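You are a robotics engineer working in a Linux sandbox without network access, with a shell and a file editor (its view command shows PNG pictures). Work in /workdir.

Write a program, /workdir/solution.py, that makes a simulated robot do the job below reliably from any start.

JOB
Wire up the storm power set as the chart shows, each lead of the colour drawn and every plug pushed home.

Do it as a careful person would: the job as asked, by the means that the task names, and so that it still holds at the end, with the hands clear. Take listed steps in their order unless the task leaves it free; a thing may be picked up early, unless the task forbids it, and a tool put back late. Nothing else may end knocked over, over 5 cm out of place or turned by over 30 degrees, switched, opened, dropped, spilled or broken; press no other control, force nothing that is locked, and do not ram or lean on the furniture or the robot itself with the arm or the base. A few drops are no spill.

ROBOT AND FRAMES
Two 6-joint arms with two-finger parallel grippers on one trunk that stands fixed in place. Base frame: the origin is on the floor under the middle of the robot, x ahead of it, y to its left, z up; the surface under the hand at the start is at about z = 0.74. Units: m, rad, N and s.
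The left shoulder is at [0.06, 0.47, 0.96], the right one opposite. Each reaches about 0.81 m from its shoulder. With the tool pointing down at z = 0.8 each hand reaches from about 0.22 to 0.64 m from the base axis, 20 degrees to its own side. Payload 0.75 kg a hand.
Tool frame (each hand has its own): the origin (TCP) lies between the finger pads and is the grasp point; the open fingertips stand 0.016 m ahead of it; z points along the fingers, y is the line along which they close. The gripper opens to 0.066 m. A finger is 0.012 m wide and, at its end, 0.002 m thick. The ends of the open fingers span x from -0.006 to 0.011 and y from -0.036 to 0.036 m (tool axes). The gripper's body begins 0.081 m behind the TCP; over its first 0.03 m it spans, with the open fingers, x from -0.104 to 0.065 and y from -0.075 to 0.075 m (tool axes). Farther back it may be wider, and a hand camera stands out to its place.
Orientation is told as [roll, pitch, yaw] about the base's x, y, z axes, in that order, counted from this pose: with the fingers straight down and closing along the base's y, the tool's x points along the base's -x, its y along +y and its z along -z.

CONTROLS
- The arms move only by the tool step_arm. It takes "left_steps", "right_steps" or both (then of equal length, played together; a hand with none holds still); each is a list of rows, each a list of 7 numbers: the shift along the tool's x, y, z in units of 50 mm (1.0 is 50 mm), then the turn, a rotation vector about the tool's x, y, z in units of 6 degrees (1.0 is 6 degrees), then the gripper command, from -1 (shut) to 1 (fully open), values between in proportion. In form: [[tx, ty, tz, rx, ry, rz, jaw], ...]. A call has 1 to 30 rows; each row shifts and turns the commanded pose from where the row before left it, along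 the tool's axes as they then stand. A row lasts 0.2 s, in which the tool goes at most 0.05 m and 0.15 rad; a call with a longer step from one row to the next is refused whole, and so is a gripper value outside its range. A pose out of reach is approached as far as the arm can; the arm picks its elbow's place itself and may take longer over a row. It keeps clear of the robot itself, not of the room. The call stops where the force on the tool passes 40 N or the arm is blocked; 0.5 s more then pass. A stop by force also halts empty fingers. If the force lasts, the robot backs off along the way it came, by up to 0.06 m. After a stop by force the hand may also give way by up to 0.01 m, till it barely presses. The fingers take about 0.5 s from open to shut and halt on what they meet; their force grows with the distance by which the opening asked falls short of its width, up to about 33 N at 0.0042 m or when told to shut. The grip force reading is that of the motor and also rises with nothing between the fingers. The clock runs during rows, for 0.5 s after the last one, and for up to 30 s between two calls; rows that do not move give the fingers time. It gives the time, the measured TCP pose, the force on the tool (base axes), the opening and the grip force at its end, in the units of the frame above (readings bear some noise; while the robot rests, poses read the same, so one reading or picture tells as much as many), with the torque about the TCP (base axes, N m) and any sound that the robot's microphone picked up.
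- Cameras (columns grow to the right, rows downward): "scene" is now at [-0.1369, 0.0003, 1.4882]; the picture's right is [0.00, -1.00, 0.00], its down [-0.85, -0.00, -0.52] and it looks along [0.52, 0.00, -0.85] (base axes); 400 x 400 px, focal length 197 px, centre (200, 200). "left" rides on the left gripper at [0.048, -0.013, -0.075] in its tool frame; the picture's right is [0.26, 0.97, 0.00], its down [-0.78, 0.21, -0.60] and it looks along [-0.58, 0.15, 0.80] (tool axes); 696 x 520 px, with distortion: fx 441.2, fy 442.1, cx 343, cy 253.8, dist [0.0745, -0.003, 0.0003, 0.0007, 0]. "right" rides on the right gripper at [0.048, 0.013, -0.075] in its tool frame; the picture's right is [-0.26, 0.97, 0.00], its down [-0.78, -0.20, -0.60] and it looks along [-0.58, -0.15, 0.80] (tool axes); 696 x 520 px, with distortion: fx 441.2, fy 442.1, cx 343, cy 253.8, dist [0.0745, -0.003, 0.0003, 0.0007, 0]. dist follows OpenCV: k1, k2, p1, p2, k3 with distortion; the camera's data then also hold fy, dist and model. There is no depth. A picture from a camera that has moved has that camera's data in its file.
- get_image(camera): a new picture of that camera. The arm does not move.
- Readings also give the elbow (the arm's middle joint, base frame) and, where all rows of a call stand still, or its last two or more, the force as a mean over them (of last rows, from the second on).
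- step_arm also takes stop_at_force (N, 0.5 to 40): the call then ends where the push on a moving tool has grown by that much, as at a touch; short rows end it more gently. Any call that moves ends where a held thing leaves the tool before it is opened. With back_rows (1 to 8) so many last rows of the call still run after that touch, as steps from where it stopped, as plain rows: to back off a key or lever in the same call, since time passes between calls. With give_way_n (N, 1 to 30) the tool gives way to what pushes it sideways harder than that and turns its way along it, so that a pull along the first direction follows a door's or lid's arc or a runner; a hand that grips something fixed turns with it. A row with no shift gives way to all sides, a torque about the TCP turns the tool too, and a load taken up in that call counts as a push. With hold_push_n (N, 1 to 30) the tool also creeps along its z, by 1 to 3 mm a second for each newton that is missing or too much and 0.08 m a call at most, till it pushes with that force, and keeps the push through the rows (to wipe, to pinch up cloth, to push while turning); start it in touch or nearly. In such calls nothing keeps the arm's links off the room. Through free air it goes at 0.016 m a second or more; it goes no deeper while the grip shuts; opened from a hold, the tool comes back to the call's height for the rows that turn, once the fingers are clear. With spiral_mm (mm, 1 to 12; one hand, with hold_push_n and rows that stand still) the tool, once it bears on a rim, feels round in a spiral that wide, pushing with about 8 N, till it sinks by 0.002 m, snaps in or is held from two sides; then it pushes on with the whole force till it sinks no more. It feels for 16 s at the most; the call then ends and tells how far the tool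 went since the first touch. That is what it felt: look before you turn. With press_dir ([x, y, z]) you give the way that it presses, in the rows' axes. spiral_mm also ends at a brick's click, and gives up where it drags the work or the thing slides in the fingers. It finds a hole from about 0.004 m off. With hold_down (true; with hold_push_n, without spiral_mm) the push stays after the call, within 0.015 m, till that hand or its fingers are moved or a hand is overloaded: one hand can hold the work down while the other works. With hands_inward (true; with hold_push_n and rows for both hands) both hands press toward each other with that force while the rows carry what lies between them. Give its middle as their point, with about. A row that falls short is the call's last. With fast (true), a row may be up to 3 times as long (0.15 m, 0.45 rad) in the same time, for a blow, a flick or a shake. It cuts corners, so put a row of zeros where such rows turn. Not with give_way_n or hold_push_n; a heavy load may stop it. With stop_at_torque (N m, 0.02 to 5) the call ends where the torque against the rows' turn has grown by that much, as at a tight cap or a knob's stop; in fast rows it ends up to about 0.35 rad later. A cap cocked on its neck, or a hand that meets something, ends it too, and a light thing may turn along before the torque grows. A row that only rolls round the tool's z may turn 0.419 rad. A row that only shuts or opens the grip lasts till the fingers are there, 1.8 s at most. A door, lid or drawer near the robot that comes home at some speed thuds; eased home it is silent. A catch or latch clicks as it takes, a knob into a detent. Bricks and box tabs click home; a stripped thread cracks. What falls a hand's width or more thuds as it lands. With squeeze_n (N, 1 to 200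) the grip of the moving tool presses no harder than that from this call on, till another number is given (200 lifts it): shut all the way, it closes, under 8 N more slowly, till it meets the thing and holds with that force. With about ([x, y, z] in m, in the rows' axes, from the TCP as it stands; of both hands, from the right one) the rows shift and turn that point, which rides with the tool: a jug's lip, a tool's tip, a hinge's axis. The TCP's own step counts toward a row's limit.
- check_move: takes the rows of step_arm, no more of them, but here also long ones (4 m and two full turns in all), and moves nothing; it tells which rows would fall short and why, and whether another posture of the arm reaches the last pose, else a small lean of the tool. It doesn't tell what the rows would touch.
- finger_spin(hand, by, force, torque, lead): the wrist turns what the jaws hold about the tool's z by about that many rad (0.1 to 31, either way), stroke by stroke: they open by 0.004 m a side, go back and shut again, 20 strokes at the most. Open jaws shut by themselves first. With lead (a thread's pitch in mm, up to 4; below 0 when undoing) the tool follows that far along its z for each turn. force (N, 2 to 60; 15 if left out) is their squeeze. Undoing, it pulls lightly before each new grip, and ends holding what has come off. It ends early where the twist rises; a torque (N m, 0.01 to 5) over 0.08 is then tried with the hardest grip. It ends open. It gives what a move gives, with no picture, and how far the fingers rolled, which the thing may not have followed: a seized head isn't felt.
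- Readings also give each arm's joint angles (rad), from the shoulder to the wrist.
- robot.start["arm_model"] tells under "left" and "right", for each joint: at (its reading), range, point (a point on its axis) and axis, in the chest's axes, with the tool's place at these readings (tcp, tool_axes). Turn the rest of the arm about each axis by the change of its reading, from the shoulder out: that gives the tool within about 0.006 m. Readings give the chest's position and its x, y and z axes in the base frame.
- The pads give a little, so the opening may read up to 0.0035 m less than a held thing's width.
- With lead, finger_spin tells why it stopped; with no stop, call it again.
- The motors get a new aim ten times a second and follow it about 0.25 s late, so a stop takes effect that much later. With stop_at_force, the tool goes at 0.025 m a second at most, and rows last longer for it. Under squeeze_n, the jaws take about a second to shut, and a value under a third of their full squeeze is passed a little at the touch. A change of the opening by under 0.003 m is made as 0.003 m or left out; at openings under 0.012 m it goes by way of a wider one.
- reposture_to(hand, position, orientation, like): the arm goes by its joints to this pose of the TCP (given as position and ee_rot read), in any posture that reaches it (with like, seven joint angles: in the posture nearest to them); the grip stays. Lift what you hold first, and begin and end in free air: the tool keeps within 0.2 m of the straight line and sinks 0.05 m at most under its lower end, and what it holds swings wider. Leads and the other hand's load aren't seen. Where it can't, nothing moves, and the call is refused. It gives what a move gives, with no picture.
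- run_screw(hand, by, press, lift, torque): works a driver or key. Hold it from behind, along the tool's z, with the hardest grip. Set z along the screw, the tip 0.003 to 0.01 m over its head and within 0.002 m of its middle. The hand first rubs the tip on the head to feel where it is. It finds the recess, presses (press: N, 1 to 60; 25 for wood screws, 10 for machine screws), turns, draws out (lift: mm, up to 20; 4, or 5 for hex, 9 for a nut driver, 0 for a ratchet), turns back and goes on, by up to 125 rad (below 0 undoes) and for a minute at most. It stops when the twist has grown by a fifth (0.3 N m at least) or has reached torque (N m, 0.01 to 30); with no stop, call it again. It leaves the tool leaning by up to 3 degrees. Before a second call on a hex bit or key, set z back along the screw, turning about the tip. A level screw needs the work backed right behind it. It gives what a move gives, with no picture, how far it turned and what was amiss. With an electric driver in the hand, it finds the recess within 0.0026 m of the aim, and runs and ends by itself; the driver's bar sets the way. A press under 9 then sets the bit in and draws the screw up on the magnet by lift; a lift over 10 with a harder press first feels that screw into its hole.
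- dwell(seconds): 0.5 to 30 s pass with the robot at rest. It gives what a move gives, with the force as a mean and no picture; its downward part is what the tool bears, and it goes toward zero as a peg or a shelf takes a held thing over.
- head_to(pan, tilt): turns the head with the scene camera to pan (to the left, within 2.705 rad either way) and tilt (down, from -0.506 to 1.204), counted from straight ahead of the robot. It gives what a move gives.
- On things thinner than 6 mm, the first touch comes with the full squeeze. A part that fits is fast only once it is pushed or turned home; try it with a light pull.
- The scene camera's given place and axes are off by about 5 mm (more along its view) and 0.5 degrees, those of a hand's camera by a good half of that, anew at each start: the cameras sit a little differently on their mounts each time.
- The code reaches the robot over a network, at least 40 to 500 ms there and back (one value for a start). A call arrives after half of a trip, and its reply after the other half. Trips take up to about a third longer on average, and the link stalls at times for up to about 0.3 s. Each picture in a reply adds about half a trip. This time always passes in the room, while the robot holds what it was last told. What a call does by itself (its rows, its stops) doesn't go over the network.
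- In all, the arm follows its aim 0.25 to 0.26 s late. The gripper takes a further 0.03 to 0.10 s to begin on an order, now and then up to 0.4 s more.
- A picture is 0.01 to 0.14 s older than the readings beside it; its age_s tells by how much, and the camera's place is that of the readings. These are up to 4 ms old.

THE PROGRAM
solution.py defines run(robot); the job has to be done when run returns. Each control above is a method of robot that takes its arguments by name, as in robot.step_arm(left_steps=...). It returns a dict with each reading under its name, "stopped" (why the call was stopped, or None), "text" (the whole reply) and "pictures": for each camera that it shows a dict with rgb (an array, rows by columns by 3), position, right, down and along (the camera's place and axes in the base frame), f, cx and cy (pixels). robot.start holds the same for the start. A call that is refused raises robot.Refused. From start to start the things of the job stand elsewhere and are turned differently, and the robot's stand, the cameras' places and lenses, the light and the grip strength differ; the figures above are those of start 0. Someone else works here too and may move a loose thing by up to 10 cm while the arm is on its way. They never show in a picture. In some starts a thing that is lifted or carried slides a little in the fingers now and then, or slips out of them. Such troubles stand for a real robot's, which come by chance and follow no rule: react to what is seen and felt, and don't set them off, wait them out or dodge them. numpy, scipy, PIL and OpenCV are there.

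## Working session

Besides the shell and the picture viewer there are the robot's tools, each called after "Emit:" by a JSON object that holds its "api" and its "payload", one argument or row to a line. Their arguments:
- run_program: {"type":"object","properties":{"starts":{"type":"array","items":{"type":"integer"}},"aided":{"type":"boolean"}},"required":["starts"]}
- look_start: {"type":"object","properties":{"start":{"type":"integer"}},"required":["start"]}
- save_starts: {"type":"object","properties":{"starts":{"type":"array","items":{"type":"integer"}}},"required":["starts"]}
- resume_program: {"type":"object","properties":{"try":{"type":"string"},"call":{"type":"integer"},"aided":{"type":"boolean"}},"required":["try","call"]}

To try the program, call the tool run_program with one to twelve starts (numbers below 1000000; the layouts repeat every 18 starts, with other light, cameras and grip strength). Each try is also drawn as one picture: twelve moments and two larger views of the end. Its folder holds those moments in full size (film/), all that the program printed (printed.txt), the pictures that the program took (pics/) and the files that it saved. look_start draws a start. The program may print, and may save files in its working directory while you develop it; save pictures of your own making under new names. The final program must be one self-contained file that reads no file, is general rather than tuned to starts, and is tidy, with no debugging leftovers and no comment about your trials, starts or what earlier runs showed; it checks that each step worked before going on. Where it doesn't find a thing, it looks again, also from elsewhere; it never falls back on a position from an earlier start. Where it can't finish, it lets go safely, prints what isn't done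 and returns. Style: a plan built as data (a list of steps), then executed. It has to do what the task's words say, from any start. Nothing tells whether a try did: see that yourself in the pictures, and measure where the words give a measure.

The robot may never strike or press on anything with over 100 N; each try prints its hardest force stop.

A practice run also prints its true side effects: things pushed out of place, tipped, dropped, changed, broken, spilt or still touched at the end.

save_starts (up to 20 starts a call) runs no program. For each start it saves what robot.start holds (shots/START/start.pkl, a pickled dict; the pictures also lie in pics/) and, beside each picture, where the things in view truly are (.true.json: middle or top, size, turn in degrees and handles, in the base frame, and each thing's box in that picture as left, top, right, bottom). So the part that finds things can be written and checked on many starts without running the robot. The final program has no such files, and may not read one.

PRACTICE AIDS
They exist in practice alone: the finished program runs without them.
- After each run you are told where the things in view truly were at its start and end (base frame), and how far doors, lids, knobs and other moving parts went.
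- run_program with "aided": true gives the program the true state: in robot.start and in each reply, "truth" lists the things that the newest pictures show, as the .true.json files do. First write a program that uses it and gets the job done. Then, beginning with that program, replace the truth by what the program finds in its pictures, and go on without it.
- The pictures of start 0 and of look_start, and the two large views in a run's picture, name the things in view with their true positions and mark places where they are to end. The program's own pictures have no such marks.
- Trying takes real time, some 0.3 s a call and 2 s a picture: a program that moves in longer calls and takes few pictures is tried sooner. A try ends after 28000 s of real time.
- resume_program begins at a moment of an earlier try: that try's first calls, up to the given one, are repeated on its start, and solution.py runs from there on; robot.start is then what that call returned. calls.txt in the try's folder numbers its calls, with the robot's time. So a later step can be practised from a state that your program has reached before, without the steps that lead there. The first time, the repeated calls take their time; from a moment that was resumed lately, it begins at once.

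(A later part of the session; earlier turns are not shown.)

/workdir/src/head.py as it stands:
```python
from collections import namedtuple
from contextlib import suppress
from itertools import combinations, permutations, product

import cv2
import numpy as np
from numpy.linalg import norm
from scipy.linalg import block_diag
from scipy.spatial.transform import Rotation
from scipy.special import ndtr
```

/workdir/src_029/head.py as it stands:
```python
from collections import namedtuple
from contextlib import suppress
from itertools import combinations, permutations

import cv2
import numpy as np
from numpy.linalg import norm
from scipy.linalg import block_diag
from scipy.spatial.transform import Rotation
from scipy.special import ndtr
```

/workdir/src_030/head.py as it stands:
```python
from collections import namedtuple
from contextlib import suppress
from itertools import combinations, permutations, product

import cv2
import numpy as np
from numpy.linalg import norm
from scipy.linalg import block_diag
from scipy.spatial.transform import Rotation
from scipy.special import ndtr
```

```bash
cd /workdir; cat dev/v1.py dev/lg.sh; sed -n 1,80p dev/lib.py; dev/lg.sh 033 149 225 345 | cut -c1-220
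```

```text
# v1.py run:n,n,.. run:n.. -> montage of looks with found plugs
from lib import *
ims=[]; k=float(os.environ.get('K',0.62))
for a in sys.argv[1:]:
    run,ns=a.split(':'); run=run.replace('s','_start') if 'start' not in run else run; T,L=looks(run)
    for n in map(int,ns.split(',')):
        n=max(m for m in L if m<=n); v=getview(run,L[n]); im=v.rgb.copy()
        for e in T:
            if e['n']==n and e['tag']=='found':
                for p in e['plugs']: draw(im,v,Plug(*p))
                if 'wanted' in e: cv2.circle(im,tuple(map(int,v.project(middle(Plug(*e['wanted']))))),5,(255,0,255),-1)
        im=cv2.resize(im[::-1,::-1],None,fx=k,fy=k,interpolation=cv2.INTER_AREA); cv2.putText(im,'%s %d'%(run,n),(2,14),0,.5,(255,255,0)); ims.append(im)
show(ims,int(os.environ.get('C',3)))
#!/bin/bash
awk -F'[][]' -v a=${3:-0} -v b=${4:-99999} '$2>=a && $2<=b' /workdir/runs/$1_start$2/log.txt | tr -s ' ' | cut -c1-${W:-140}
import pickle,time,glob,json,sys,os
os.environ['OPENBLAS_NUM_THREADS']='1'
for _f in ['/workdir/src/head.py']+sorted(glob.glob('/workdir/src/[a-y]_*.py')): exec(compile(open(_f).read(),_f,'exec'))
np.set_printoptions(precision=2,suppress=True,linewidth=170)
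def start_of(n): return pickle.load(open(f'/workdir/shots/{n}/start.pkl','rb'))
def show(ims,cols=2,name='a',gamma=0.8):
    ims=[np.ascontiguousarray((255*(np.clip(i,0,255)/255.)**gamma).astype('uint8')) for i in ims]
    while len(ims)%cols: ims.append(ims[0]*0)
    cv2.imwrite(f'/workdir/v/{name}.png',np.vstack([np.hstack(ims[j:j+cols]) for j in range(0,len(ims),cols)])[:,:,::-1])
def tap(run):
    out=[]
    with open(f'/workdir/runs/{run}/tap.pkl','rb') as f:
        while True:
            try: out.append(pickle.load(f))
            except Exception: break
    files=sorted([f for f in glob.glob(f'/workdir/runs/{run}/pics/*.png') if not os.path.basename(f).startswith('000')],key=lambda f:int(os.path.basename(f).split('_')[0]))
    F=dict(zip([e['n'] for e in out if e['tag']=='call' and e['m']=='get_image'],files))
    for e in out: e['file']=F.get(e['n'])
    return out
def getview(run,e):
    v=View.__new__(View); v.__dict__.update(e['view']); v.n=e['n']; v.likeness={}
    v.rgb=cv2.imread(e['file'])[:,:,::-1].astype('float32'); v.free=np.ones(v.rgb.shape[:2],'float32'); v.soft=cv2.GaussianBlur(v.rgb,(0,0),0.8)
    for f in fingers(FINGER,v.width): v.hide(carry(v.tool,f),3)
    return v
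def cell(cal):
    c=Cell.__new__(Cell); c.cal=cal; c.greys={}; c.plugged=set(); return c
def getcal(T,upto=None):
    e=[e for e in T if e['tag']=='look']; cal=Calibration({h:Chain(T[0]['reply'],h) for h in('left','right')},e[0]['row'])
    cal.x=[e for e in T if e['tag'] in('look','sockets') and (upto is None or e['n']<=upto)][-1]['x']; return cal
def replace(v,cal): v.tool=cal.tool(v.hand,v.q); v.T=cal.camera(v.hand,v.q,v.mount); return v
def draw(im,v,p,col=(0,255,255),k=1,o=(0,0)):
    P,n,_=outline(v,p.T,PARTS[p[:2]])
    for u in ((v.project(carry(p.T,P))-o+.5)*k-.5).round().astype(int):
        if 0<=u[0]<im.shape[1] and 0<=u[1]<im.shape[0]: im[u[1],u[0]]=col
def crop(v,p,size=160,span=0.035,text=''):
    u=v.project(middle(p)); r=span*441/norm(middle(p)-v.T[:3,3]); k=size/(2*r); o=u-r
    im=cv2.warpAffine(v.rgb,np.array([[k,0,(.5-o[0])*k-.5],[0,k,(.5-o[1])*k-.5]]),(size,size),flags=cv2.INTER_CUBIC); draw(im,v,p,k=k,o=o)
    im=im[::-1,::-1].copy(); cv2.putText(im,text,(1,11),0,.38,(255,255,0)); return im
def looks(run):
    T=tap(run); L={e['n']:e for e in T if e['tag']=='look'}; return T,L
def hcrop(v,p=None,size=(300,330),k=1.5,text='',extra=None):
    c=v.project(carry(v.tool,[-0.006,0,0.008])); o=c-np.array(size)/k/2
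    im=cv2.warpAffine(v.rgb,np.array([[k,0,(.5-o[0])*k-.5],[0,k,(.5-o[1])*k-.5]]),size,flags=cv2.INTER_CUBIC)
    if p is not None: draw(im,v,p,k=k,o=o)
    if extra is not None:
        for u in ((v.project(extra)-o+.5)*k-.5).round().astype(int):
            if 0<=u[0]<im.shape[1] and 0<=u[1]<im.shape[0]: im[u[1],u[0]]=(255,0,255)
    im=im[::-1,::-1].copy(); cv2.putText(im,text,(1,11),0,.42,(255,255,0)); return im
def plot(rows,W=1500,H=150,name='a'):
    out=[]
    for series in rows:
        im=np.full((H,W,3),255,'uint8'); lo=min(np.nanmin(s) for s in series); hi=max(np.nanmax(s) for s in series)+1e-9
        Y=lambda y:int(H-6-(y-lo)/(hi-lo)*(H-12)); st=10**np.floor(np.log10(hi-lo)); st=st if (hi-lo)/st>3 else st/2
        for g in np.arange(np.ceil(lo/st)*st,hi,st): cv2.line(im,(30,Y(g)),(W,Y(g)),(215,215,215)); cv2.putText(im,'%g'%round(g,6),(0,Y(g)+4),0,.35,(0,0,0))
        for s,c in zip(series,[(200,0,0),(0,0,200),(0,150,0),(0,0,0),(200,0,200),(0,160,160)]):
            P=np.array([[35+i*(W-40)/max(len(s)-1,1),Y(y)] for i,y in enumerate(s)]).astype('int32'); cv2.polylines(im,[P],False,c)
            for p in P: cv2.circle(im,tuple(map(int,p)),1,c,-1)
        im[-1]=0; out.append(im)
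    cv2.imwrite(f'/workdir/v/{name}.png',np.vstack(out))
[225] in FAN
[225] ##### connect (Lead(colour='white', ends=('LAMP', 'lamp'), side=0),) 417.0
[225] choose [('0.92 0.8', 'usb', array([-99., 54.]), 'LAMP'), ('0.90 1.6', 'barrel', array([-64., 27.]), 'lamp')]
[225] ===== LAMP
[228] near left [0.5 0.1 0. ] usb 0.85 moved 13 turn 0.00 [-110.07 49.07 -33.39] -116.0
[228] crowded False 0 0.0 0.0
[233] lower [ 0.34 -0.71 2.06] [-4.5 5.2 3.4]
[233] down [ 0.34 -0.71 2.06 2.91 -3.07 8.59] [-4.5 5.2 3.4]
[234] gentle 15.4 8.0
[235] width 14.8 ['usb'] 29.5
[237] held 0.70 [ 1.56 0.14 -2.06] [0.74 0.04 1.06] w 14.8
[237] for LAMP cost 0.00 roll 0.00
[239] at -42.0 [-43.17 -0.51 -0.38] [-4.4 7.6 1. ]
[241] held 0.74 [-0.65 0.44 -0.11] [ 1.69 -0.58 1.01] w 14.8
[241] socket 0.98 [-1.63 0.04 0.84] [0.45 0.08 0.18]
[241] at -29.0 [-26.55 0.4 0.16] [ 1.3 -2.5 0.9]
[243] held 0.71 [0.21 0.18 0.46] [ 1.33 -1.03 0.72] w 14.8
[243] socket 0.98 [ 0.42 0.51 -0.43] [0.48 0.09 0.22]
[243] at -17.0 [-17.33 1.15 0.76] [-3.1 5.6 2.3]
[244] at -10.0 [-9.83 -0.07 1.49] [-5. 10. 0.9]
[245] at -4.0 [-3.92 -0.09 0.33] [-6. 9.2 0.6]
[245] enter [-3.92 -0.09 -0.17] [0. 0.]
[246] push 2 [ 1.99 1.43 -0.18] [0.09 0.24 0.12] [-7.03 10. 0.62] False
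[247] push 2 [ 2.84 0.18 -0.41] [0.08 0.42 0.11] [-9.64 11.76 1.41] False
[248] push 5 [ 3.57 0.67 -0.61] [0.1 0.43 0.18] [-7.43 3.96 2.57] False
[249] push 10 [ 4.77 0.31 -0.18] [-0. 0.24 0.23] [-9.12 -1.41 5.46] False
[250] push 15 [ 6.46 1.31 -0.33] [ 0.22 0.16 -0.08] [-15.32 2.62 1.26] False
[251] push 19 [11.25 1.42 -0.65] [ 0.05 -0.07 -0.16] [-19.18 5.3 -0.97] True
[254] in LAMP
[254] choose [('0.92 1.4', 'barrel', array([-68., 26.]), 'lamp')]
[254] ===== lamp
[256] near left [0.27 0.1 0. ] barrel 0.93 moved 13 turn 1.40 [-54.52 28.68 -33.47] -36.0
[256] TROUBLE the white plug is hemmed in
[265] tug right [-54.52 28.68 -33.47] [-120.52 1.68 -33.5 ] 23.0 [ 0. 90. 0.]
[272] lower [ 0.27 -0.17 0.33] [-6.2 -4.9 2.9]
[273] cord 10 [-120.52 8.68 -33.5 ] 23.0 2.0 0.5
[275] HEARD pop
[275] tugged 2.3 [ -6.1 -10.3 0.9]
[281] search ('LAMP', 'lamp') 0 0 ['0.92']
[281] choose [('0.92 0.6', 'usb', array([-22., 53.]), 'lamp')]
[281] ===== lamp
[281] TROUBLE the white plug is hemmed in
[288] tug left [-21.78 53.49 -33.24] [-86.78 91.49 -33.5 ] -23.0 [-45. -77.94 0. ]
[296] lower [ 1.45 -1.16 0.46] [-4.6 5.6 1.7]
[297] cord 6 [-87.78 92.49 -33.5 ] -23.0 3.2 12.2
[299] tugged 3.2 [-3. 6.9 1.2]
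[305] search ('LAMP', 'lamp') 0 0 ['0.85']
[305] choose [('0.92 0.4', 'usb', array([-60., 16.]), 'lamp')]
[305] ===== lamp
[308] near left [0.57 0. 0. ] usb 0.84 moved 2 turn 0.01 [-60.91 16.3 -32.13] 3.0
[308] landings [(-24, 192), (-16, 92), (-8, 43), (0, 27), (8, 29), (16, 26)]
[308] crowded True 0.016 159.0 2.0
[308] room 0.005
[314] lower [-0.9 -6.19 14.02] [-6.4 8.1 11.9]
[317] down [ 1.73 -1.62 12.14 -20.32 -12.26 -0.56] [ 3.5 -6. -2.1]
[318] gentle 9.0 0.0
[319] width 5.5 [] 0.3
[320] TROUBLE the fingers didn't close on the white plug alone
[322] choose [('0.88 0.9', 'barrel', array([-50., -2.]), 'lamp')]
[322] ===== lamp
[322] TROUBLE the white plug is hemmed in
[331] tug left [-50.09 -1.69 -33.3 ] [-171.09 9.31 -33.5 ] 34.0 [ 0. 90. 0.]
[339] lower [ 0.68 -0.81 1.3 ] [-2.5 3.4 7.7]
[340] cord 14 [-173.09 10.31 -33.5 ] 34.0 2.9 7.2
```

```bash
cd /workdir/dev; rm -f ../v/a.png; K=0.7 C=3 python3 v1.py 033s149:228,256,264,266,276,281,308,320,322
```

```text
(no output)
```

View /workdir/v/a.png

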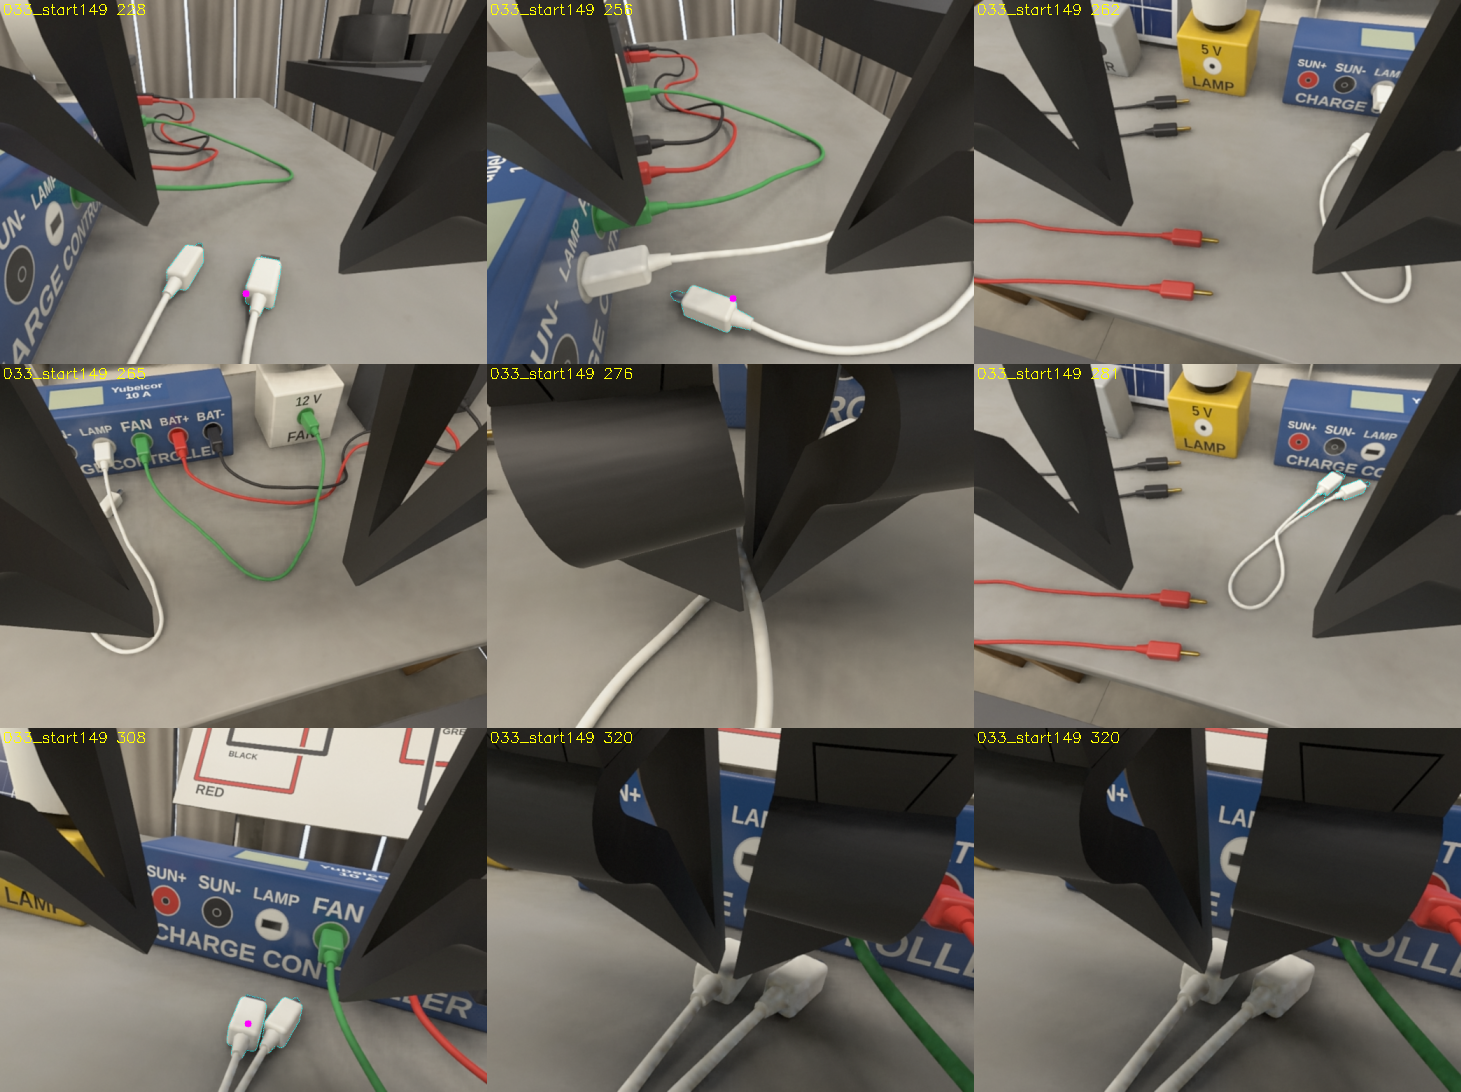

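```bash
cd /workdir; dev/lg.sh 033 144 385 545 | grep -v -e push -e ' at ' | cut -c1-170
```

```text
[388] lower [ 2.74 -1.7 10.53] [-7.5 10. 13.7]
[390] down [ 0.38 -1.87 2.92 -8.09 -5.24 1.62] [-2.8 1.3 3.4]
[391] gentle 12.5 8.9
[392] width 12.0 ['barrel'] 24.9
[392] draw back
[395] held 0.57 [16.18 3.94 -9.63] [1.67 8.53 4.17] w 12.0
[395] TROUBLE the green plug doesn't sit well in the fingers
[395] lay down [-110. 160. -33.5] -70.0 (0.6, 0, 0.0)
[400] lower [ 1.7 -0.23 3.56] [-5.2 5. 9.2]
[402] choose [('0.90 0.6', 'barrel', array([-113., 6.]), 'fan'), ('0.80 0.4', 'barrel', array([-110., 160.]), 'FAN')]
[402] ===== fan
[405] near right [0.64 0. 0. ] barrel 0.89 moved 90 turn 2.15 [-70.02 85.47 -33.43] -46.0
[405] direct inf relay 2.64
[408] near left [0.4 0. 0. ] barrel 0.93 moved 1 turn 0.02 [-68.85 84.71 -33.06] -45.0
[408] landings [(-24, 36), (-16, 24), (-8, 12), (0, 0), (8, 12), (16, 26), (24, 55)]
[408] crowded True 0.0 19.0 2.0
[408] room 0.012
[414] lower [0.47 0.02 2.26] [-4.8 4.4 3. ]
[414] down [ 0.47 0.02 2.26 2.59 -2.52 -2.63] [-4.8 4.4 3. ]
[415] gentle 12.5 8.0
[416] width 12.0 ['barrel'] 24.4
[418] held 0.71 [-0.48 0.97 -1.89] [ 3. -2.86 0.81] w 12.0
[418] for fan cost inf roll 0.00
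[418] lay down [-190. -120. -33.5] -45.0 (0.4, 0, 0.0)
[423] lower [0.44 0.56 0.89] [-3.1 8.6 2. ]
[425] ===== fan
[428] near right [0.64 0. 0. ] barrel 0.94 moved 12 turn 0.64 [-194.4 -108.79 -32.56] -81.0
[430] near right [0.64 0.1 0. ] barrel 0.94 moved 1 turn 0.00 [-193.26 -108.89 -32.52] -81.0
[430] crowded False 0 0.0 0.0
[435] lower [-0.77 1.86 2.23] [ 4. 9.5 -3.5]
[435] down [-0.77 1.86 2.23 3.79 1.66 -1.35] [ 4. 9.5 -3.5]
[436] gentle 12.5 8.4
[437] width 12.0 ['barrel'] 24.5
[439] held 0.82 [ 1.57 1.1 -1.8 ] [ 0.32 -0.55 -0.02] w 12.0
[439] for fan cost 0.00 roll 0.00
[443] held 0.78 [ 0.8 -1.52 0.07] [ 0.14 0.04 -0.56] w 12.0
[443] socket 0.99 [-2.82 0.1 1.04] [0.68 0.1 0.2 ]
[445] held 0.76 [ 0.43 -0.31 0.37] [ 1.11 -0.55 -0.4 ] w 12.0
[445] socket 0.99 [ 0.37 -0.03 0.02] [0.42 0.06 0.14]
[447] enter [-4.23 0.77 0.51] [0. 0.]
[456] in fan
[456] choose [('0.80 0.4', 'barrel', array([-110., 160.]), 'FAN')]
[456] ===== FAN
[459] TROUBLE the green plug isn't where it was
[461] search ('FAN', 'fan') 0 0 []
[463] search ('FAN', 'fan') 0 0.15 []
[465] search ('FAN', 'fan') 0 -0.15 []
[467] search ('FAN', 'fan') 0 0.3 []
[470] search ('FAN', 'fan') 0 -0.3 []
[473] search ('FAN', 'fan') 0.7 0 []
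[475] search ('FAN', 'fan') 0.7 0.15 []
[477] search ('FAN', 'fan') 0.7 -0.15 []
[479] search ('FAN', 'fan') 0.7 0.3 []
[482] search ('FAN', 'fan') 0.7 -0.3 []
[485] search ('FAN', 'fan') -0.7 0 ['0.79']
[485] choose [('0.79 4.0', 'barrel', array([-56., 24.]), 'FAN')]
[485] ===== FAN
[485] direct inf relay 3.68
[487] TROUBLE the green plug isn't where it was
[489] search ('FAN', 'fan') 0 0 []
[491] search ('FAN', 'fan') 0 0.15 []
[494] search ('FAN', 'fan') 0 -0.15 []
[497] search ('FAN', 'fan') 0 0.3 []
[500] search ('FAN', 'fan') 0 -0.3 []
[503] search ('FAN', 'fan') 0.7 0 []
[505] search ('FAN', 'fan') 0.7 0.15 []
[508] search ('FAN', 'fan') 0.7 -0.15 ['0.56']
[508] choose [('0.56 4.0', 'barrel', array([-49., 60.]), 'FAN')]
[508] ===== FAN
[508] TROUBLE the green plug is hemmed in
[519] search ('FAN', 'fan') 0 0 ['0.49']
[521] search ('FAN', 'fan') 0 0.15 ['0.49']
[524] search ('FAN', 'fan') 0 -0.15 ['0.49']
[527] search ('FAN', 'fan') 0 0.3 ['0.49']
[530] search ('FAN', 'fan') 0 -0.3 ['0.49']
[533] search ('FAN', 'fan') 0.7 0 ['0.49']
[535] search ('FAN', 'fan') 0.7 0.15 ['0.49']
[538] search ('FAN', 'fan') 0.7 -0.15 ['0.51']
[538] choose [('0.58 4.0', 'barrel', array([-49., 51.]), 'FAN')]
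[538] ===== FAN
[538] direct inf relay inf
[538] TROUBLE the green plug lies out of reach
```

```bash
cd /workdir/dev; rm -f ../v/a.png; K=0.7 C=3 python3 v1.py 033s144:382,395,405,459,461,465,485,487,508
```

```text
(no output)
```

View /workdir/v/a.png

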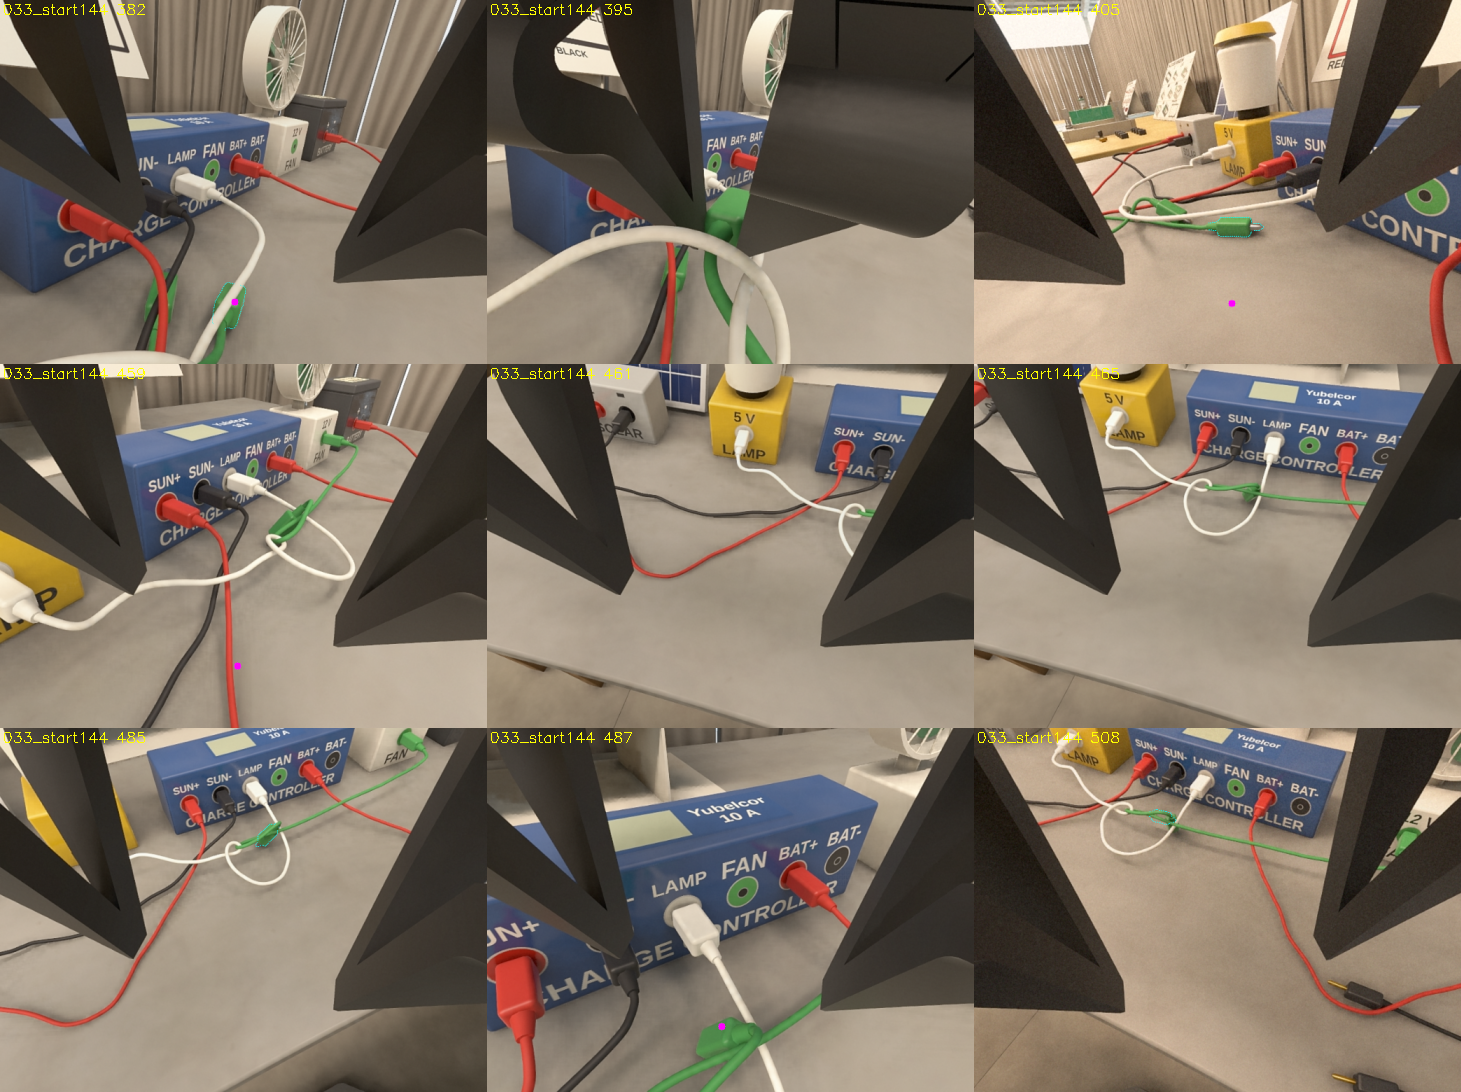

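```bash
cd /workdir; dev/lg.sh 033 152 400 565 | grep -v -e push -e ' at ' -e socket -e landings -e ' room' | cut -c1-150
```

```text
[404] in SUN+
[404] ##### connect (Lead(colour='black', ends=('BAT-', 'battery -'), side=-1),) 689.7
[404] choose [('0.86 0.2', 'banana', array([-167., -235.]), 'battery -'), ('0.87 0.2', 'banana', array([-216., -236.]), 'BAT-')]
[404] ===== battery -
[407] near right [0.27 0. 0. ] banana 0.55 moved 100 turn 2.02 [-171.09 -135.19 -33.42] -35.0
[409] TROUBLE the black plug isn't where it was
[409] choose [('0.87 0.4', 'banana', array([-216., -236.]), 'battery -')]
[409] ===== battery -
[411] near right [0.27 0.1 0. ] banana 0.57 moved 104 turn 0.44 [-176.52 -139.99 -33.37] 108.0
[413] near right [0.27 0. 0. ] banana 0.76 moved 42 turn 0.18 [-174.84 -98.14 -34. ] 97.0
[415] near right [0.27 0. 0. ] banana 0.81 moved 1 turn 0.00 [-175.12 -97.91 -33.46] 97.0
[415] crowded True -0.008 133.0 91.0
[421] lower [4.37 3.26 8.2 ] [-2.3 -5.4 15.2]
[422] HEARD thud
[424] down [ 3.76 -1.12 1.01 0.26 -2.59 -2.79] [-1.8 -5.3 2.4]
[425] gentle 12.6 9.1
[426] width 12.2 ['banana'] 24.4
[426] draw back
[429] held 0.62 [ 9.51 -1.58 -2.08] [-1.66 -1.38 -1.81] w 12.0
[429] for battery - cost 0.00 roll 0.00
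[430] HEARD pop
[433] held 0.64 [-0.52 -0.71 0.25] [-2.77 -0.04 -1.72] w 12.0
[435] held 0.62 [ 0.63 -0.8 -0.21] [-2.33 -2.11 -1.91] w 12.0
[437] enter [-4.54 0.34 -0.03] [0. 0.]
[455] MISSED battery -
[458] held 0.58 [-1.36 -0.07 1.95] [-1.67 -1.66 -2.42] w 12.0
[458] TROUBLE the black plug doesn't sit well in the fingers
[459] lay down [-110. -360. -33.5] -29.0 (0.27, 0, 0.0)
[464] lower [1.07 1.02 1.49] [-7.2 -0.5 9.5]
[466] choose [('0.80 0.2', 'banana', array([-110., -360.]), 'battery -')]
[466] ===== battery -
[468] near right [0.27 0. 0. ] banana 0.88 moved 11 turn 0.01 [-103.57 -368.9 -30.93] -28.0
[468] crowded True 0.0 33.0 0.0
[474] lower [0.31 0.99 1.69] [-9.5 0.4 13.9]
[474] down [ 0.31 0.99 1.69 -2.21 -7.66 5.61] [-9.5 0.4 13.9]
[475] gentle 16.8 10.6
[476] lifted 16.8
[477] width 16.6 [] 25.9
[479] TROUBLE the fingers didn't close on the black plug alone
[481] choose [('0.88 0.3', 'banana', array([-124., -386.]), 'battery -')]
[481] ===== battery -
[483] near right [0.27 0. 0. ] banana 0.90 moved 8 turn 0.20 [-117.69 -382.62 -31.08] -40.0
[483] crowded True 0.0 0.0 0.0
[489] lower [ 0.44 -0.45 0.98] [-2.8 -0.7 3.8]
[489] down [ 0.44 -0.45 0.98 -2.69 -8.77 -2.6 ] [-2.8 -0.7 3.8]
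[490] gentle 16.8 8.9
[491] lifted 16.8
[492] width 16.4 [] 25.8
[494] TROUBLE the fingers didn't close on the black plug alone
[496] choose [('0.90 0.2', 'banana', array([-141., -396.]), 'battery -')]
[496] ===== battery -
[496] TROUBLE the black plug is hemmed in
[502] tug right [-141.11 -395.72 -33.52] [-176.11 -323.72 -33.5 ] 11.0 [ 0. 90. 0.]
[509] lower [3.24 0.53 1.35] [-2.9 0.1 2.2]
[510] cord 3 [-175.11 -323.72 -33.5 ] 11.0 3.2 8.7
[512] tugged 3.2 [-2.9 -3.5 1.1]
[517] search ('BAT-', 'battery -') 0 0 ['0.81', '0.58']
[517] choose [('0.81 0.2', 'banana', array([-136., -355.]), 'battery -')]
[517] ===== battery -
[519] near right [0.27 0. 0. ] banana 0.79 moved 1 turn 0.02 [-134.75 -354.58 -33.04] -33.0
[519] crowded True 0.0 27.0 13.0
[525] lower [ 0.37 -0.26 0.33] [-3.6 -0.8 2.7]
[525] down [ 0.37 -0.26 0.33 -2.92 -2.84 -2.4 ] [-3.6 -0.8 2.7]
[526] gentle 16.8 7.8
[527] lifted 16.8
[528] width 16.4 [] 25.5
[530] TROUBLE the fingers didn't close on the black plug alone
[532] choose [('0.79 0.4', 'banana', array([-157., -370.]), 'battery -')]
[532] ===== battery -
[534] near right [ 0.27 -0.1 0. ] banana 0.93 moved 6 turn 0.15 [-159.14 -367.3 -29.66] -41.0
[534] crowded True 0.0 0.0 0.0
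[540] lower [-1.4 -0.51 -0.08] [-2.7 2.5 11.4]
[540] down [-1.4 -0.51 -0.08 -4.07 -1.95 2.98] [-2.7 2.5 11.4]
[541] gentle 17.0 9.7
[542] lifted 16.8
[543] width 16.4 [] 25.7
[545] TROUBLE the fingers didn't close on the black plug alone
[547] choose [('0.93 0.7', 'banana', array([-183., -380.]), 'battery -')]
[547] ===== battery -
[549] near right [ 0.27 -0.2 0. ] banana 0.82 moved 5 turn 0.26 [-180.12 -375.92 -32.2 ] -56.0
[551] near right [ 0.27 -0.1 0. ] banana 0.80 moved 2 turn 0.01 [-179.77 -376.68 -33.56] -56.0
[551] crowded True 0.0 0.0 0.0
[557] lower [-0.7 1.29 0.02] [0.6 1.9 4.5]
[557] down [-0.7 1.29 0.02 -3.92 2.5 -0.08] [0.6 1.9 4.5]
[558] gentle 16.6 10.0
[559] lifted 16.6
[560] width 16.2 [] 26.1
[562] TROUBLE the fingers didn't close on the black plug alone
[562] FAILED the fingers didn't close on the black plug alone
[564] ##### review () 961.1
```

```bash
cd /workdir/dev; rm -f ../v/a.png; K=0.7 C=3 python3 v1.py 033s152:409,412,423,430,445,458,470,496,520
```

```text
(no output)
```

View /workdir/v/a.png

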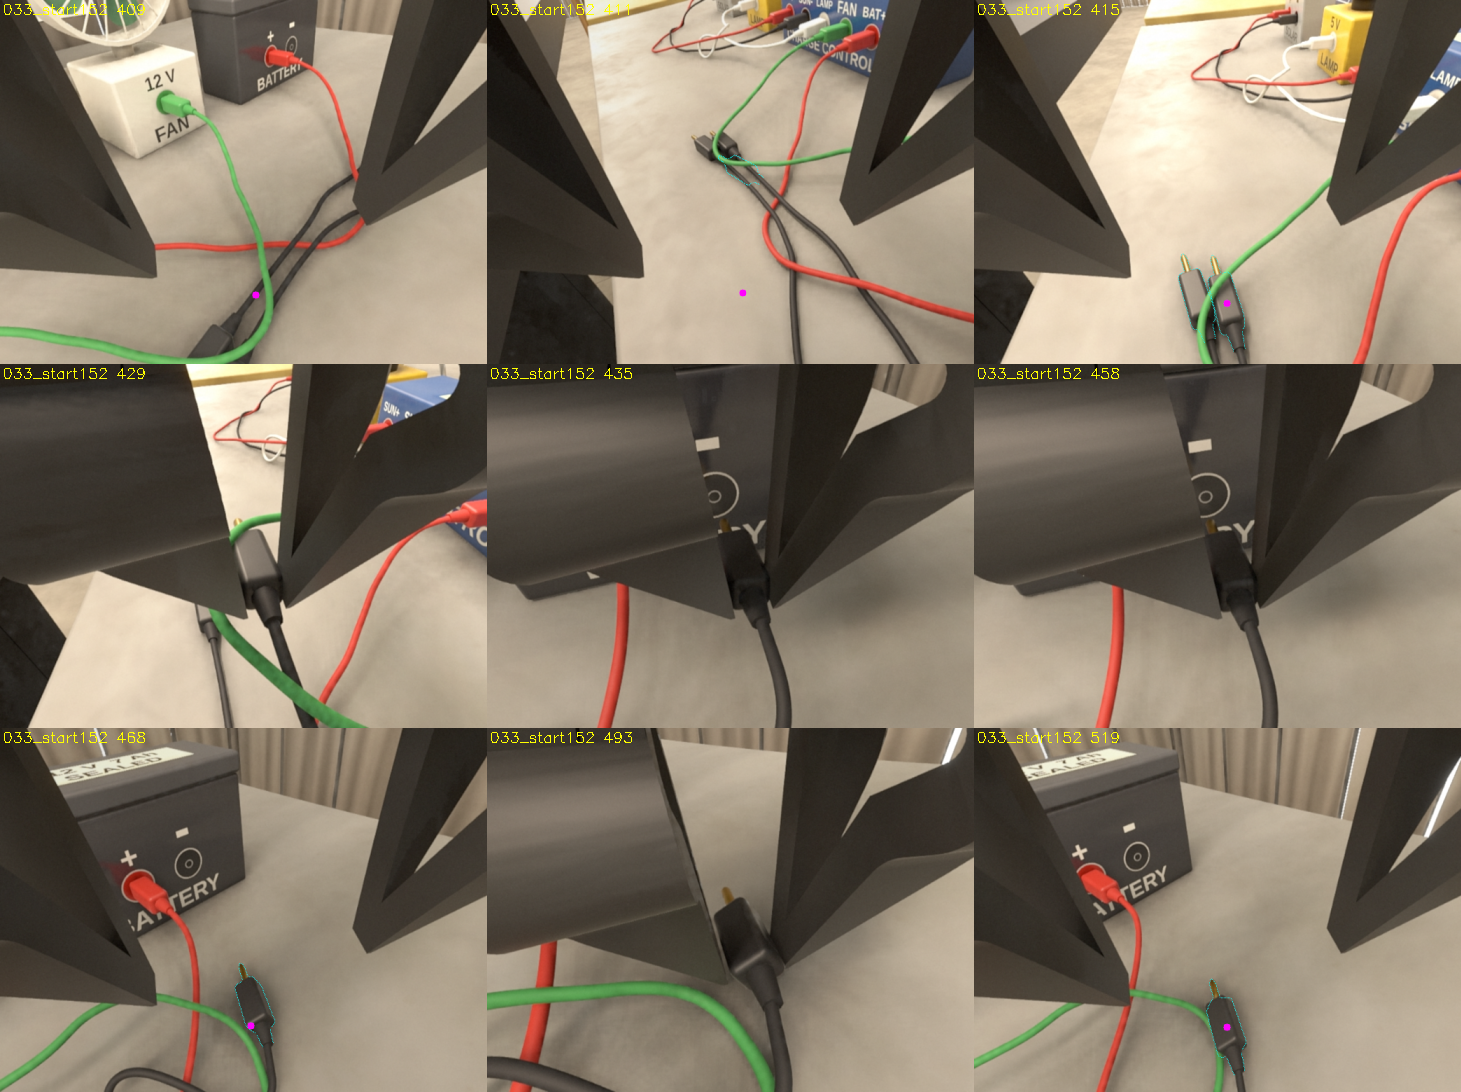

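```bash
cd /workdir; dev/lg.sh 033 156 215 400 | grep -v -e push -e ' at ' -e socket -e landings -e ' room' -e search | cut -c1-130; echo; dev/lg.sh 033 148 428 445 | cut -c1-150;  dev/lg.sh 033 148 470 490 | cut -c1-150
```

```text
[217] lower [2.68 0.59 2.06] [-4.6 7.4 6.5]
[217] down [ 2.68 0.59 2.06 -2.72 -3.32 2.05] [-4.6 7.4 6.5]
[218] gentle 12.4 9.9
[219] width 11.9 ['barrel'] 29.7
[219] draw back
[222] held 0.66 [-9.62 0.2 -4.51] [-0.16 13.66 0.95] w 11.9
[222] for lamp cost 0.59 roll 0.00
[227] held 0.75 [-3.08 0.07 0.06] [1.85 0.45 1.93] w 11.9
[229] held 0.81 [ 2.94 -0.74 0.66] [ 0.33 -0.68 0.82] w 11.9
[231] TROUBLE the white plug has shifted too far in the fingers
[232] lay down [-110. 200. -33.5] 1.0 (0.57, 0, 0.0)
[237] lower [ 0.15 -1.26 0.62] [-3.8 3.8 4.9]
[239] choose [('0.80 0.4', 'barrel', array([-110., 200.]), 'lamp')]
[239] ===== lamp
[241] near left [0.57 0. 0. ] barrel 0.71 moved 10 turn 3.08 [-119.02 204.69 -31.84] 177.0
[244] near left [0.27 0. 0. ] barrel 0.78 moved 11 turn 3.12 [-129.57 204.42 -34.09] -2.0
[247] near left [0.57 0. 0. ] barrel 0.73 moved 12 turn 3.12 [-117.84 204.59 -31.77] 177.0
[250] near left [0.27 0. 0. ] barrel 0.88 moved 7 turn 3.12 [-124.27 204.74 -29.13] -2.0
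[253] near left [0.57 0. 0. ] barrel 0.77 moved 6 turn 0.02 [-118.58 204.23 -31.8 ] -3.0
[253] crowded True 0.0 68.0 0.0
[259] lower [ 0.47 -1.45 1.79] [-3.8 4. 4.4]
[259] down [ 0.47 -1.45 1.79 -0.35 -1.45 -2.43] [-3.8 4. 4.4]
[260] gentle 12.4 10.0
[261] width 11.9 ['barrel'] 29.8
[263] held 0.68 [10.73 1.05 -5.12] [ 1.76 15.4 2.43] w 11.9
[263] for lamp cost 0.00 roll 0.00
[267] held 0.67 [-0.39 -0.36 -0.28] [0.67 0.13 1.75] w 11.9
[269] held 0.68 [ 0.22 -0.06 0.19] [ 1.27 -0.31 1.87] w 11.9
[271] enter [-3.52 0.04 -0.14] [0. 0.]
[277] MISSED lamp
[280] held 0.68 [-2.89 0.14 1.02] [ 1.29 -0.32 2.51] w 11.9
[282] enter [-3.19 1.06 0.33] [0. 0.]
[298] MISSED lamp
[299] TROUBLE the plug doesn't go into lamp
[300] lay down [-110. 200. -33.5] 1.0 (0.57, 0, 0.0)
[305] lower [-0.12 0.72 0.6 ] [-3.1 4.4 2.8]
[307] choose [('0.80 0.4', 'barrel', array([-110., 200.]), 'lamp')]
[307] ===== lamp
[309] near left [0.57 0. 0. ] usb 0.59 moved 27 turn 0.21 [-90.46 217.38 -41.17] -11.0
[311] TROUBLE the white plug isn't where it was
[313] choose [('0.71 0.4', 'usb', array([-103., 213.]), 'lamp')]
[313] ===== lamp
[315] TROUBLE the white plug isn't where it was
[331] choose [('0.71 0.4', 'usb', array([-103., 213.]), 'lamp')]
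[331] ===== lamp
[331] TROUBLE the white plug is hemmed in
[337] tug left [-103.09 213.16 -35.22] [-136.09 215.16 -33.5 ] 11.0 [-45. -77.94 0. ]
[344] lower [-0.52 -0.98 0.86] [-0.3 -0.5 9.8]
[345] cord 0 [-136.09 215.16 -33.5 ] 11.0 2.7 15.3
[347] tugged 2.7 [ 0.3 11.4 1.5]
[352] choose [('0.72 0.4', 'barrel', array([-141., 161.]), 'lamp')]
[352] ===== lamp
[354] near left [0.57 0. 0. ] barrel 0.74 moved 5 turn 0.04 [-142.94 161.93 -29.69] 36.0
[354] crowded True 0.016 118.0 0.0
[360] lower [ 1.44 -0.62 1.18] [-0.8 -1.6 7.5]
[361] down [ 4.29 0.79 1.59 -8.34 -7.86 -0.78] [-1.9 6.2 2.7]
[362] gentle 17.5 8.8
[363] lifted 17.5
[363] width 17.5 [] 8.8
[365] TROUBLE the fingers didn't close on the white plug alone
[367] choose [('0.74 0.4', 'barrel', array([-166., 176.]), 'lamp')]
[367] ===== lamp
[369] near left [0.57 0. 0. ] barrel 0.71 moved 9 turn 0.19 [-159.52 182.88 -31.85] 25.0
[369] crowded True 0.008 69.0 0.0
[375] lower [ 1.08 -2.86 1.53] [-2.6 3.7 4.2]
[376] down [ 3.88 0.4 1.37 -3.98 -6.12 0.78] [ 3.2 -0.4 3.4]
[377] gentle 12.4 8.5
[378] width 11.9 ['barrel'] 29.7
[380] held 0.78 [-1.9 0.05 -2.45] [-0.13 0.97 1.07] w 11.9
[380] for lamp cost 0.00 roll 0.00
[384] held 0.81 [-0.35 0.43 0.1 ] [0.65 0.64 1.35] w 11.9
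[386] held 0.75 [ 0.44 -0.38 -0.06] [0.59 0.15 1.18] w 11.9
[388] enter [-4.13 0.24 -0.05] [0. 0.]
[398] in lamp
[398] ##### connect (Lead(colour='red', ends=('BAT+', 'battery +'), side=-1),) 811.0
[398] choose [('0.94 0.0', 'banana', array([ -89., -236.]), 'battery +'), ('0.95 0.0', 'banana', array([-136., -237.]), 'BAT+')]
[398] ===== battery +

[433] lower [-0.77 -1.38 0.39] [-3.3 -2.2 2.7]
[433] down [-0.77 -1.38 0.39 -1.84 2.95 -0.55] [-3.3 -2.2 2.7]
[434] gentle 14.3 10.4
[435] lifted 14.3
[436] width 12.4 ['banana'] 22.5
[436] draw back
[438] HEARD thud
[438] TROUBLE the right arm stopped: stopped in row 8 (right hand): the held thing left the tool; the commanded pose is now the measured one
[441] choose [('0.94 0.0', 'banana', array([-240., -221.]), 'battery -')]
[441] ===== battery -
[443] near right [0.35 0. 0. ] banana 0.85 moved 5 turn 0.08 [-244.07 -218.53 -34.26] 78.0
[443] crowded False 0 0.0 0.0
[471] in battery -
[473] search ('BAT-', 'battery -') 0 0 ['0.88']
[473] choose [('0.88 0.0', 'banana', array([ -86., -317.]), 'BAT-')]
[473] ===== BAT-
[475] near right [0.35 0. 0. ] banana 0.60 moved 4 turn 0.08 [ -88.59 -319.73 -33.84] 54.0
[475] landings [(-24, 137), (-16, 102), (-8, 35), (0, 243), (8, 265), (16, 107), (24, 36)]
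[475] crowded True -0.008 158.0 43.0
[475] room 0.005
[481] lower [ 1.42 -1.75 5.39] [-7.7 -3.2 11.8]
[483] down [ 3.11 -2.38 5.58 0.75 -8.04 -4.49] [-8.2 -5. 9.8]
[484] gentle 11.1 0.3
[485] width 5.0 [] 1.1
[486] TROUBLE the fingers didn't close on the black plug alone
```

```bash
cd /workdir/dev; rm -f ../v/a.png; K=0.7 C=3 python3 v1.py 033s156:216,231,248,262,311,315,331 033s148:432,486
```

```text
(no output)
```

View /workdir/v/a.png

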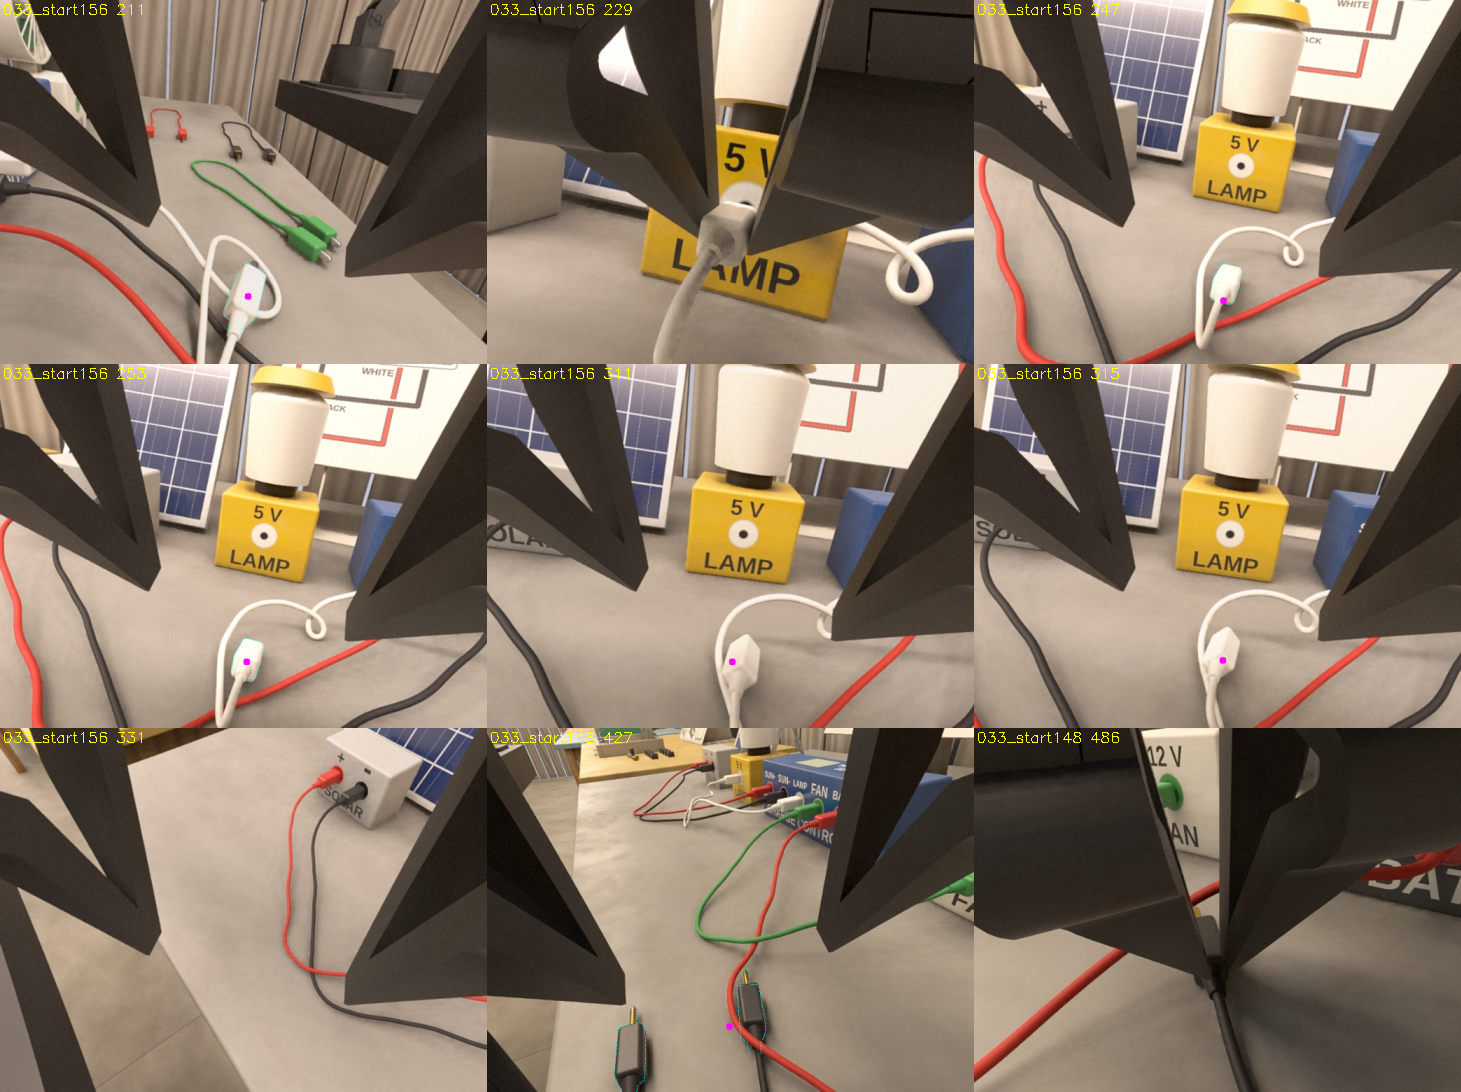

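```bash
cd /workdir; cat dev/sm.py; ls runs | cut -c1-3 | uniq -c | tail -14; python3 - <<'E'
import pickle,json,glob
s=pickle.load(open('shots/0/start.pkl','rb'))
for j in s['arm_model']['left']['joints'] if isinstance(s['arm_model']['left'],dict) and 'joints' in s['arm_model']['left'] else [s['arm_model']['left']]: print(j)
E
```

```text
# compact story of each start
import sys,glob,re
AB={"hemmed":'HEMMED',"sit well":'UNSOUND','held back':'HELDBACK','too far':'SHIFTED',"isn't where":'gone','close on':'nogrip','slipped':'slip',"doesn't go":'NOGO','stopped':'STOP','no grasp':'NOGRASP','keep its':'restless','reach':'REACH','clear way':'NOWAY','no place':'NOPLACE','in sight':'UNSEEN'}
for f in sorted(glob.glob(f'/workdir/runs/{sys.argv[1]}_start*/log.txt')):
    st=f.split('start')[1].split('/')[0]; o=[]; pend=''
    if len(sys.argv)>2 and st not in sys.argv[2:]: continue
    for l in open(f):
        if not l.startswith('['): continue
        n=l[1:l.index(']')]; l=l[l.index(']')+2:].strip(); w=None
        if l.startswith('##### connect'): pend='\n  %s@%d'%(l.split("'")[3],float(l.split()[-1]))
        elif l.startswith('##### review'): pend='\n  REVIEW@%d'%float(l.split()[-1])
        elif l.startswith('search'): w='s'
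        elif l.startswith('tug '): w='TUG'+n
        elif l.startswith('lay down'): w='lay'
        elif l.startswith('in '): w='[%s]'%l[3:]
        elif l.startswith('MISSED'): w='miss'+n
        elif l.startswith('HEARD'): w=l[6:].upper()+n
        elif l.startswith('EMPTY'): w=l
        elif l.startswith('===== again'): w='again(%s)'%l[12:].split(' 0')[0]+n
        elif l.startswith('TROUBLE') or l.startswith('FAILED') and 'Traceback' not in l: w=next((v for k,v in AB.items() if k in l),l)+n
        elif l.startswith('END'): w='\n  '+l
        if w: o.append(pend+' '+w); pend=''
    print('==',st,re.sub(r'( s)+ ',lambda m:' s%d '%(len(m.group(0))//2),''.join(o)))
      4 020
      1 021
      1 022
      1 023
      6 024
      1 025
      8 026
      1 027
      6 028
     12 029
     12 030
      1 031
      1 032
     12 033
{'at': [0.71209, 0.14469, 0.0, 1.41284, 0.0, 1.59663, 0.71035], 'range': [[-3.05433, 3.05433], [-1.81514, 1.22173], [0.0, 0.0], [0.03491, 3.10669], [-3.05433, 3.05433], [-1.8326, 2.19911], [-3.05433, 3.05433]], 'point': [[0.06, 0.47, -0.048], [0.06, 0.47, 0.0], [0.06, 0.47, 0.0], [0.1374, 0.4032, 0.2883], [0.2888, 0.2726, 0.2909], [0.3645, 0.2072, 0.2922], [0.3635, 0.2081, 0.1875]], 'axis': [[0.0, 0.0, -1.0], [0.6534, 0.757, 0.0], [0.0, 0.0, 0.0], [0.6534, 0.757, 0.0], [-0.757, 0.6533, -0.0132], [0.6534, 0.757, 0.0], [0.0096, -0.0083, 0.9999]], 'slides': [False, False, False, False, False, False, False], 'tcp': [0.3626, 0.2089, 0.0925], 'tool_axes': [[-1.0, 0.0008, 0.0088], [0.0009, 1.0, 0.0083], [-0.0088, 0.0083, -0.9999]]}
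```

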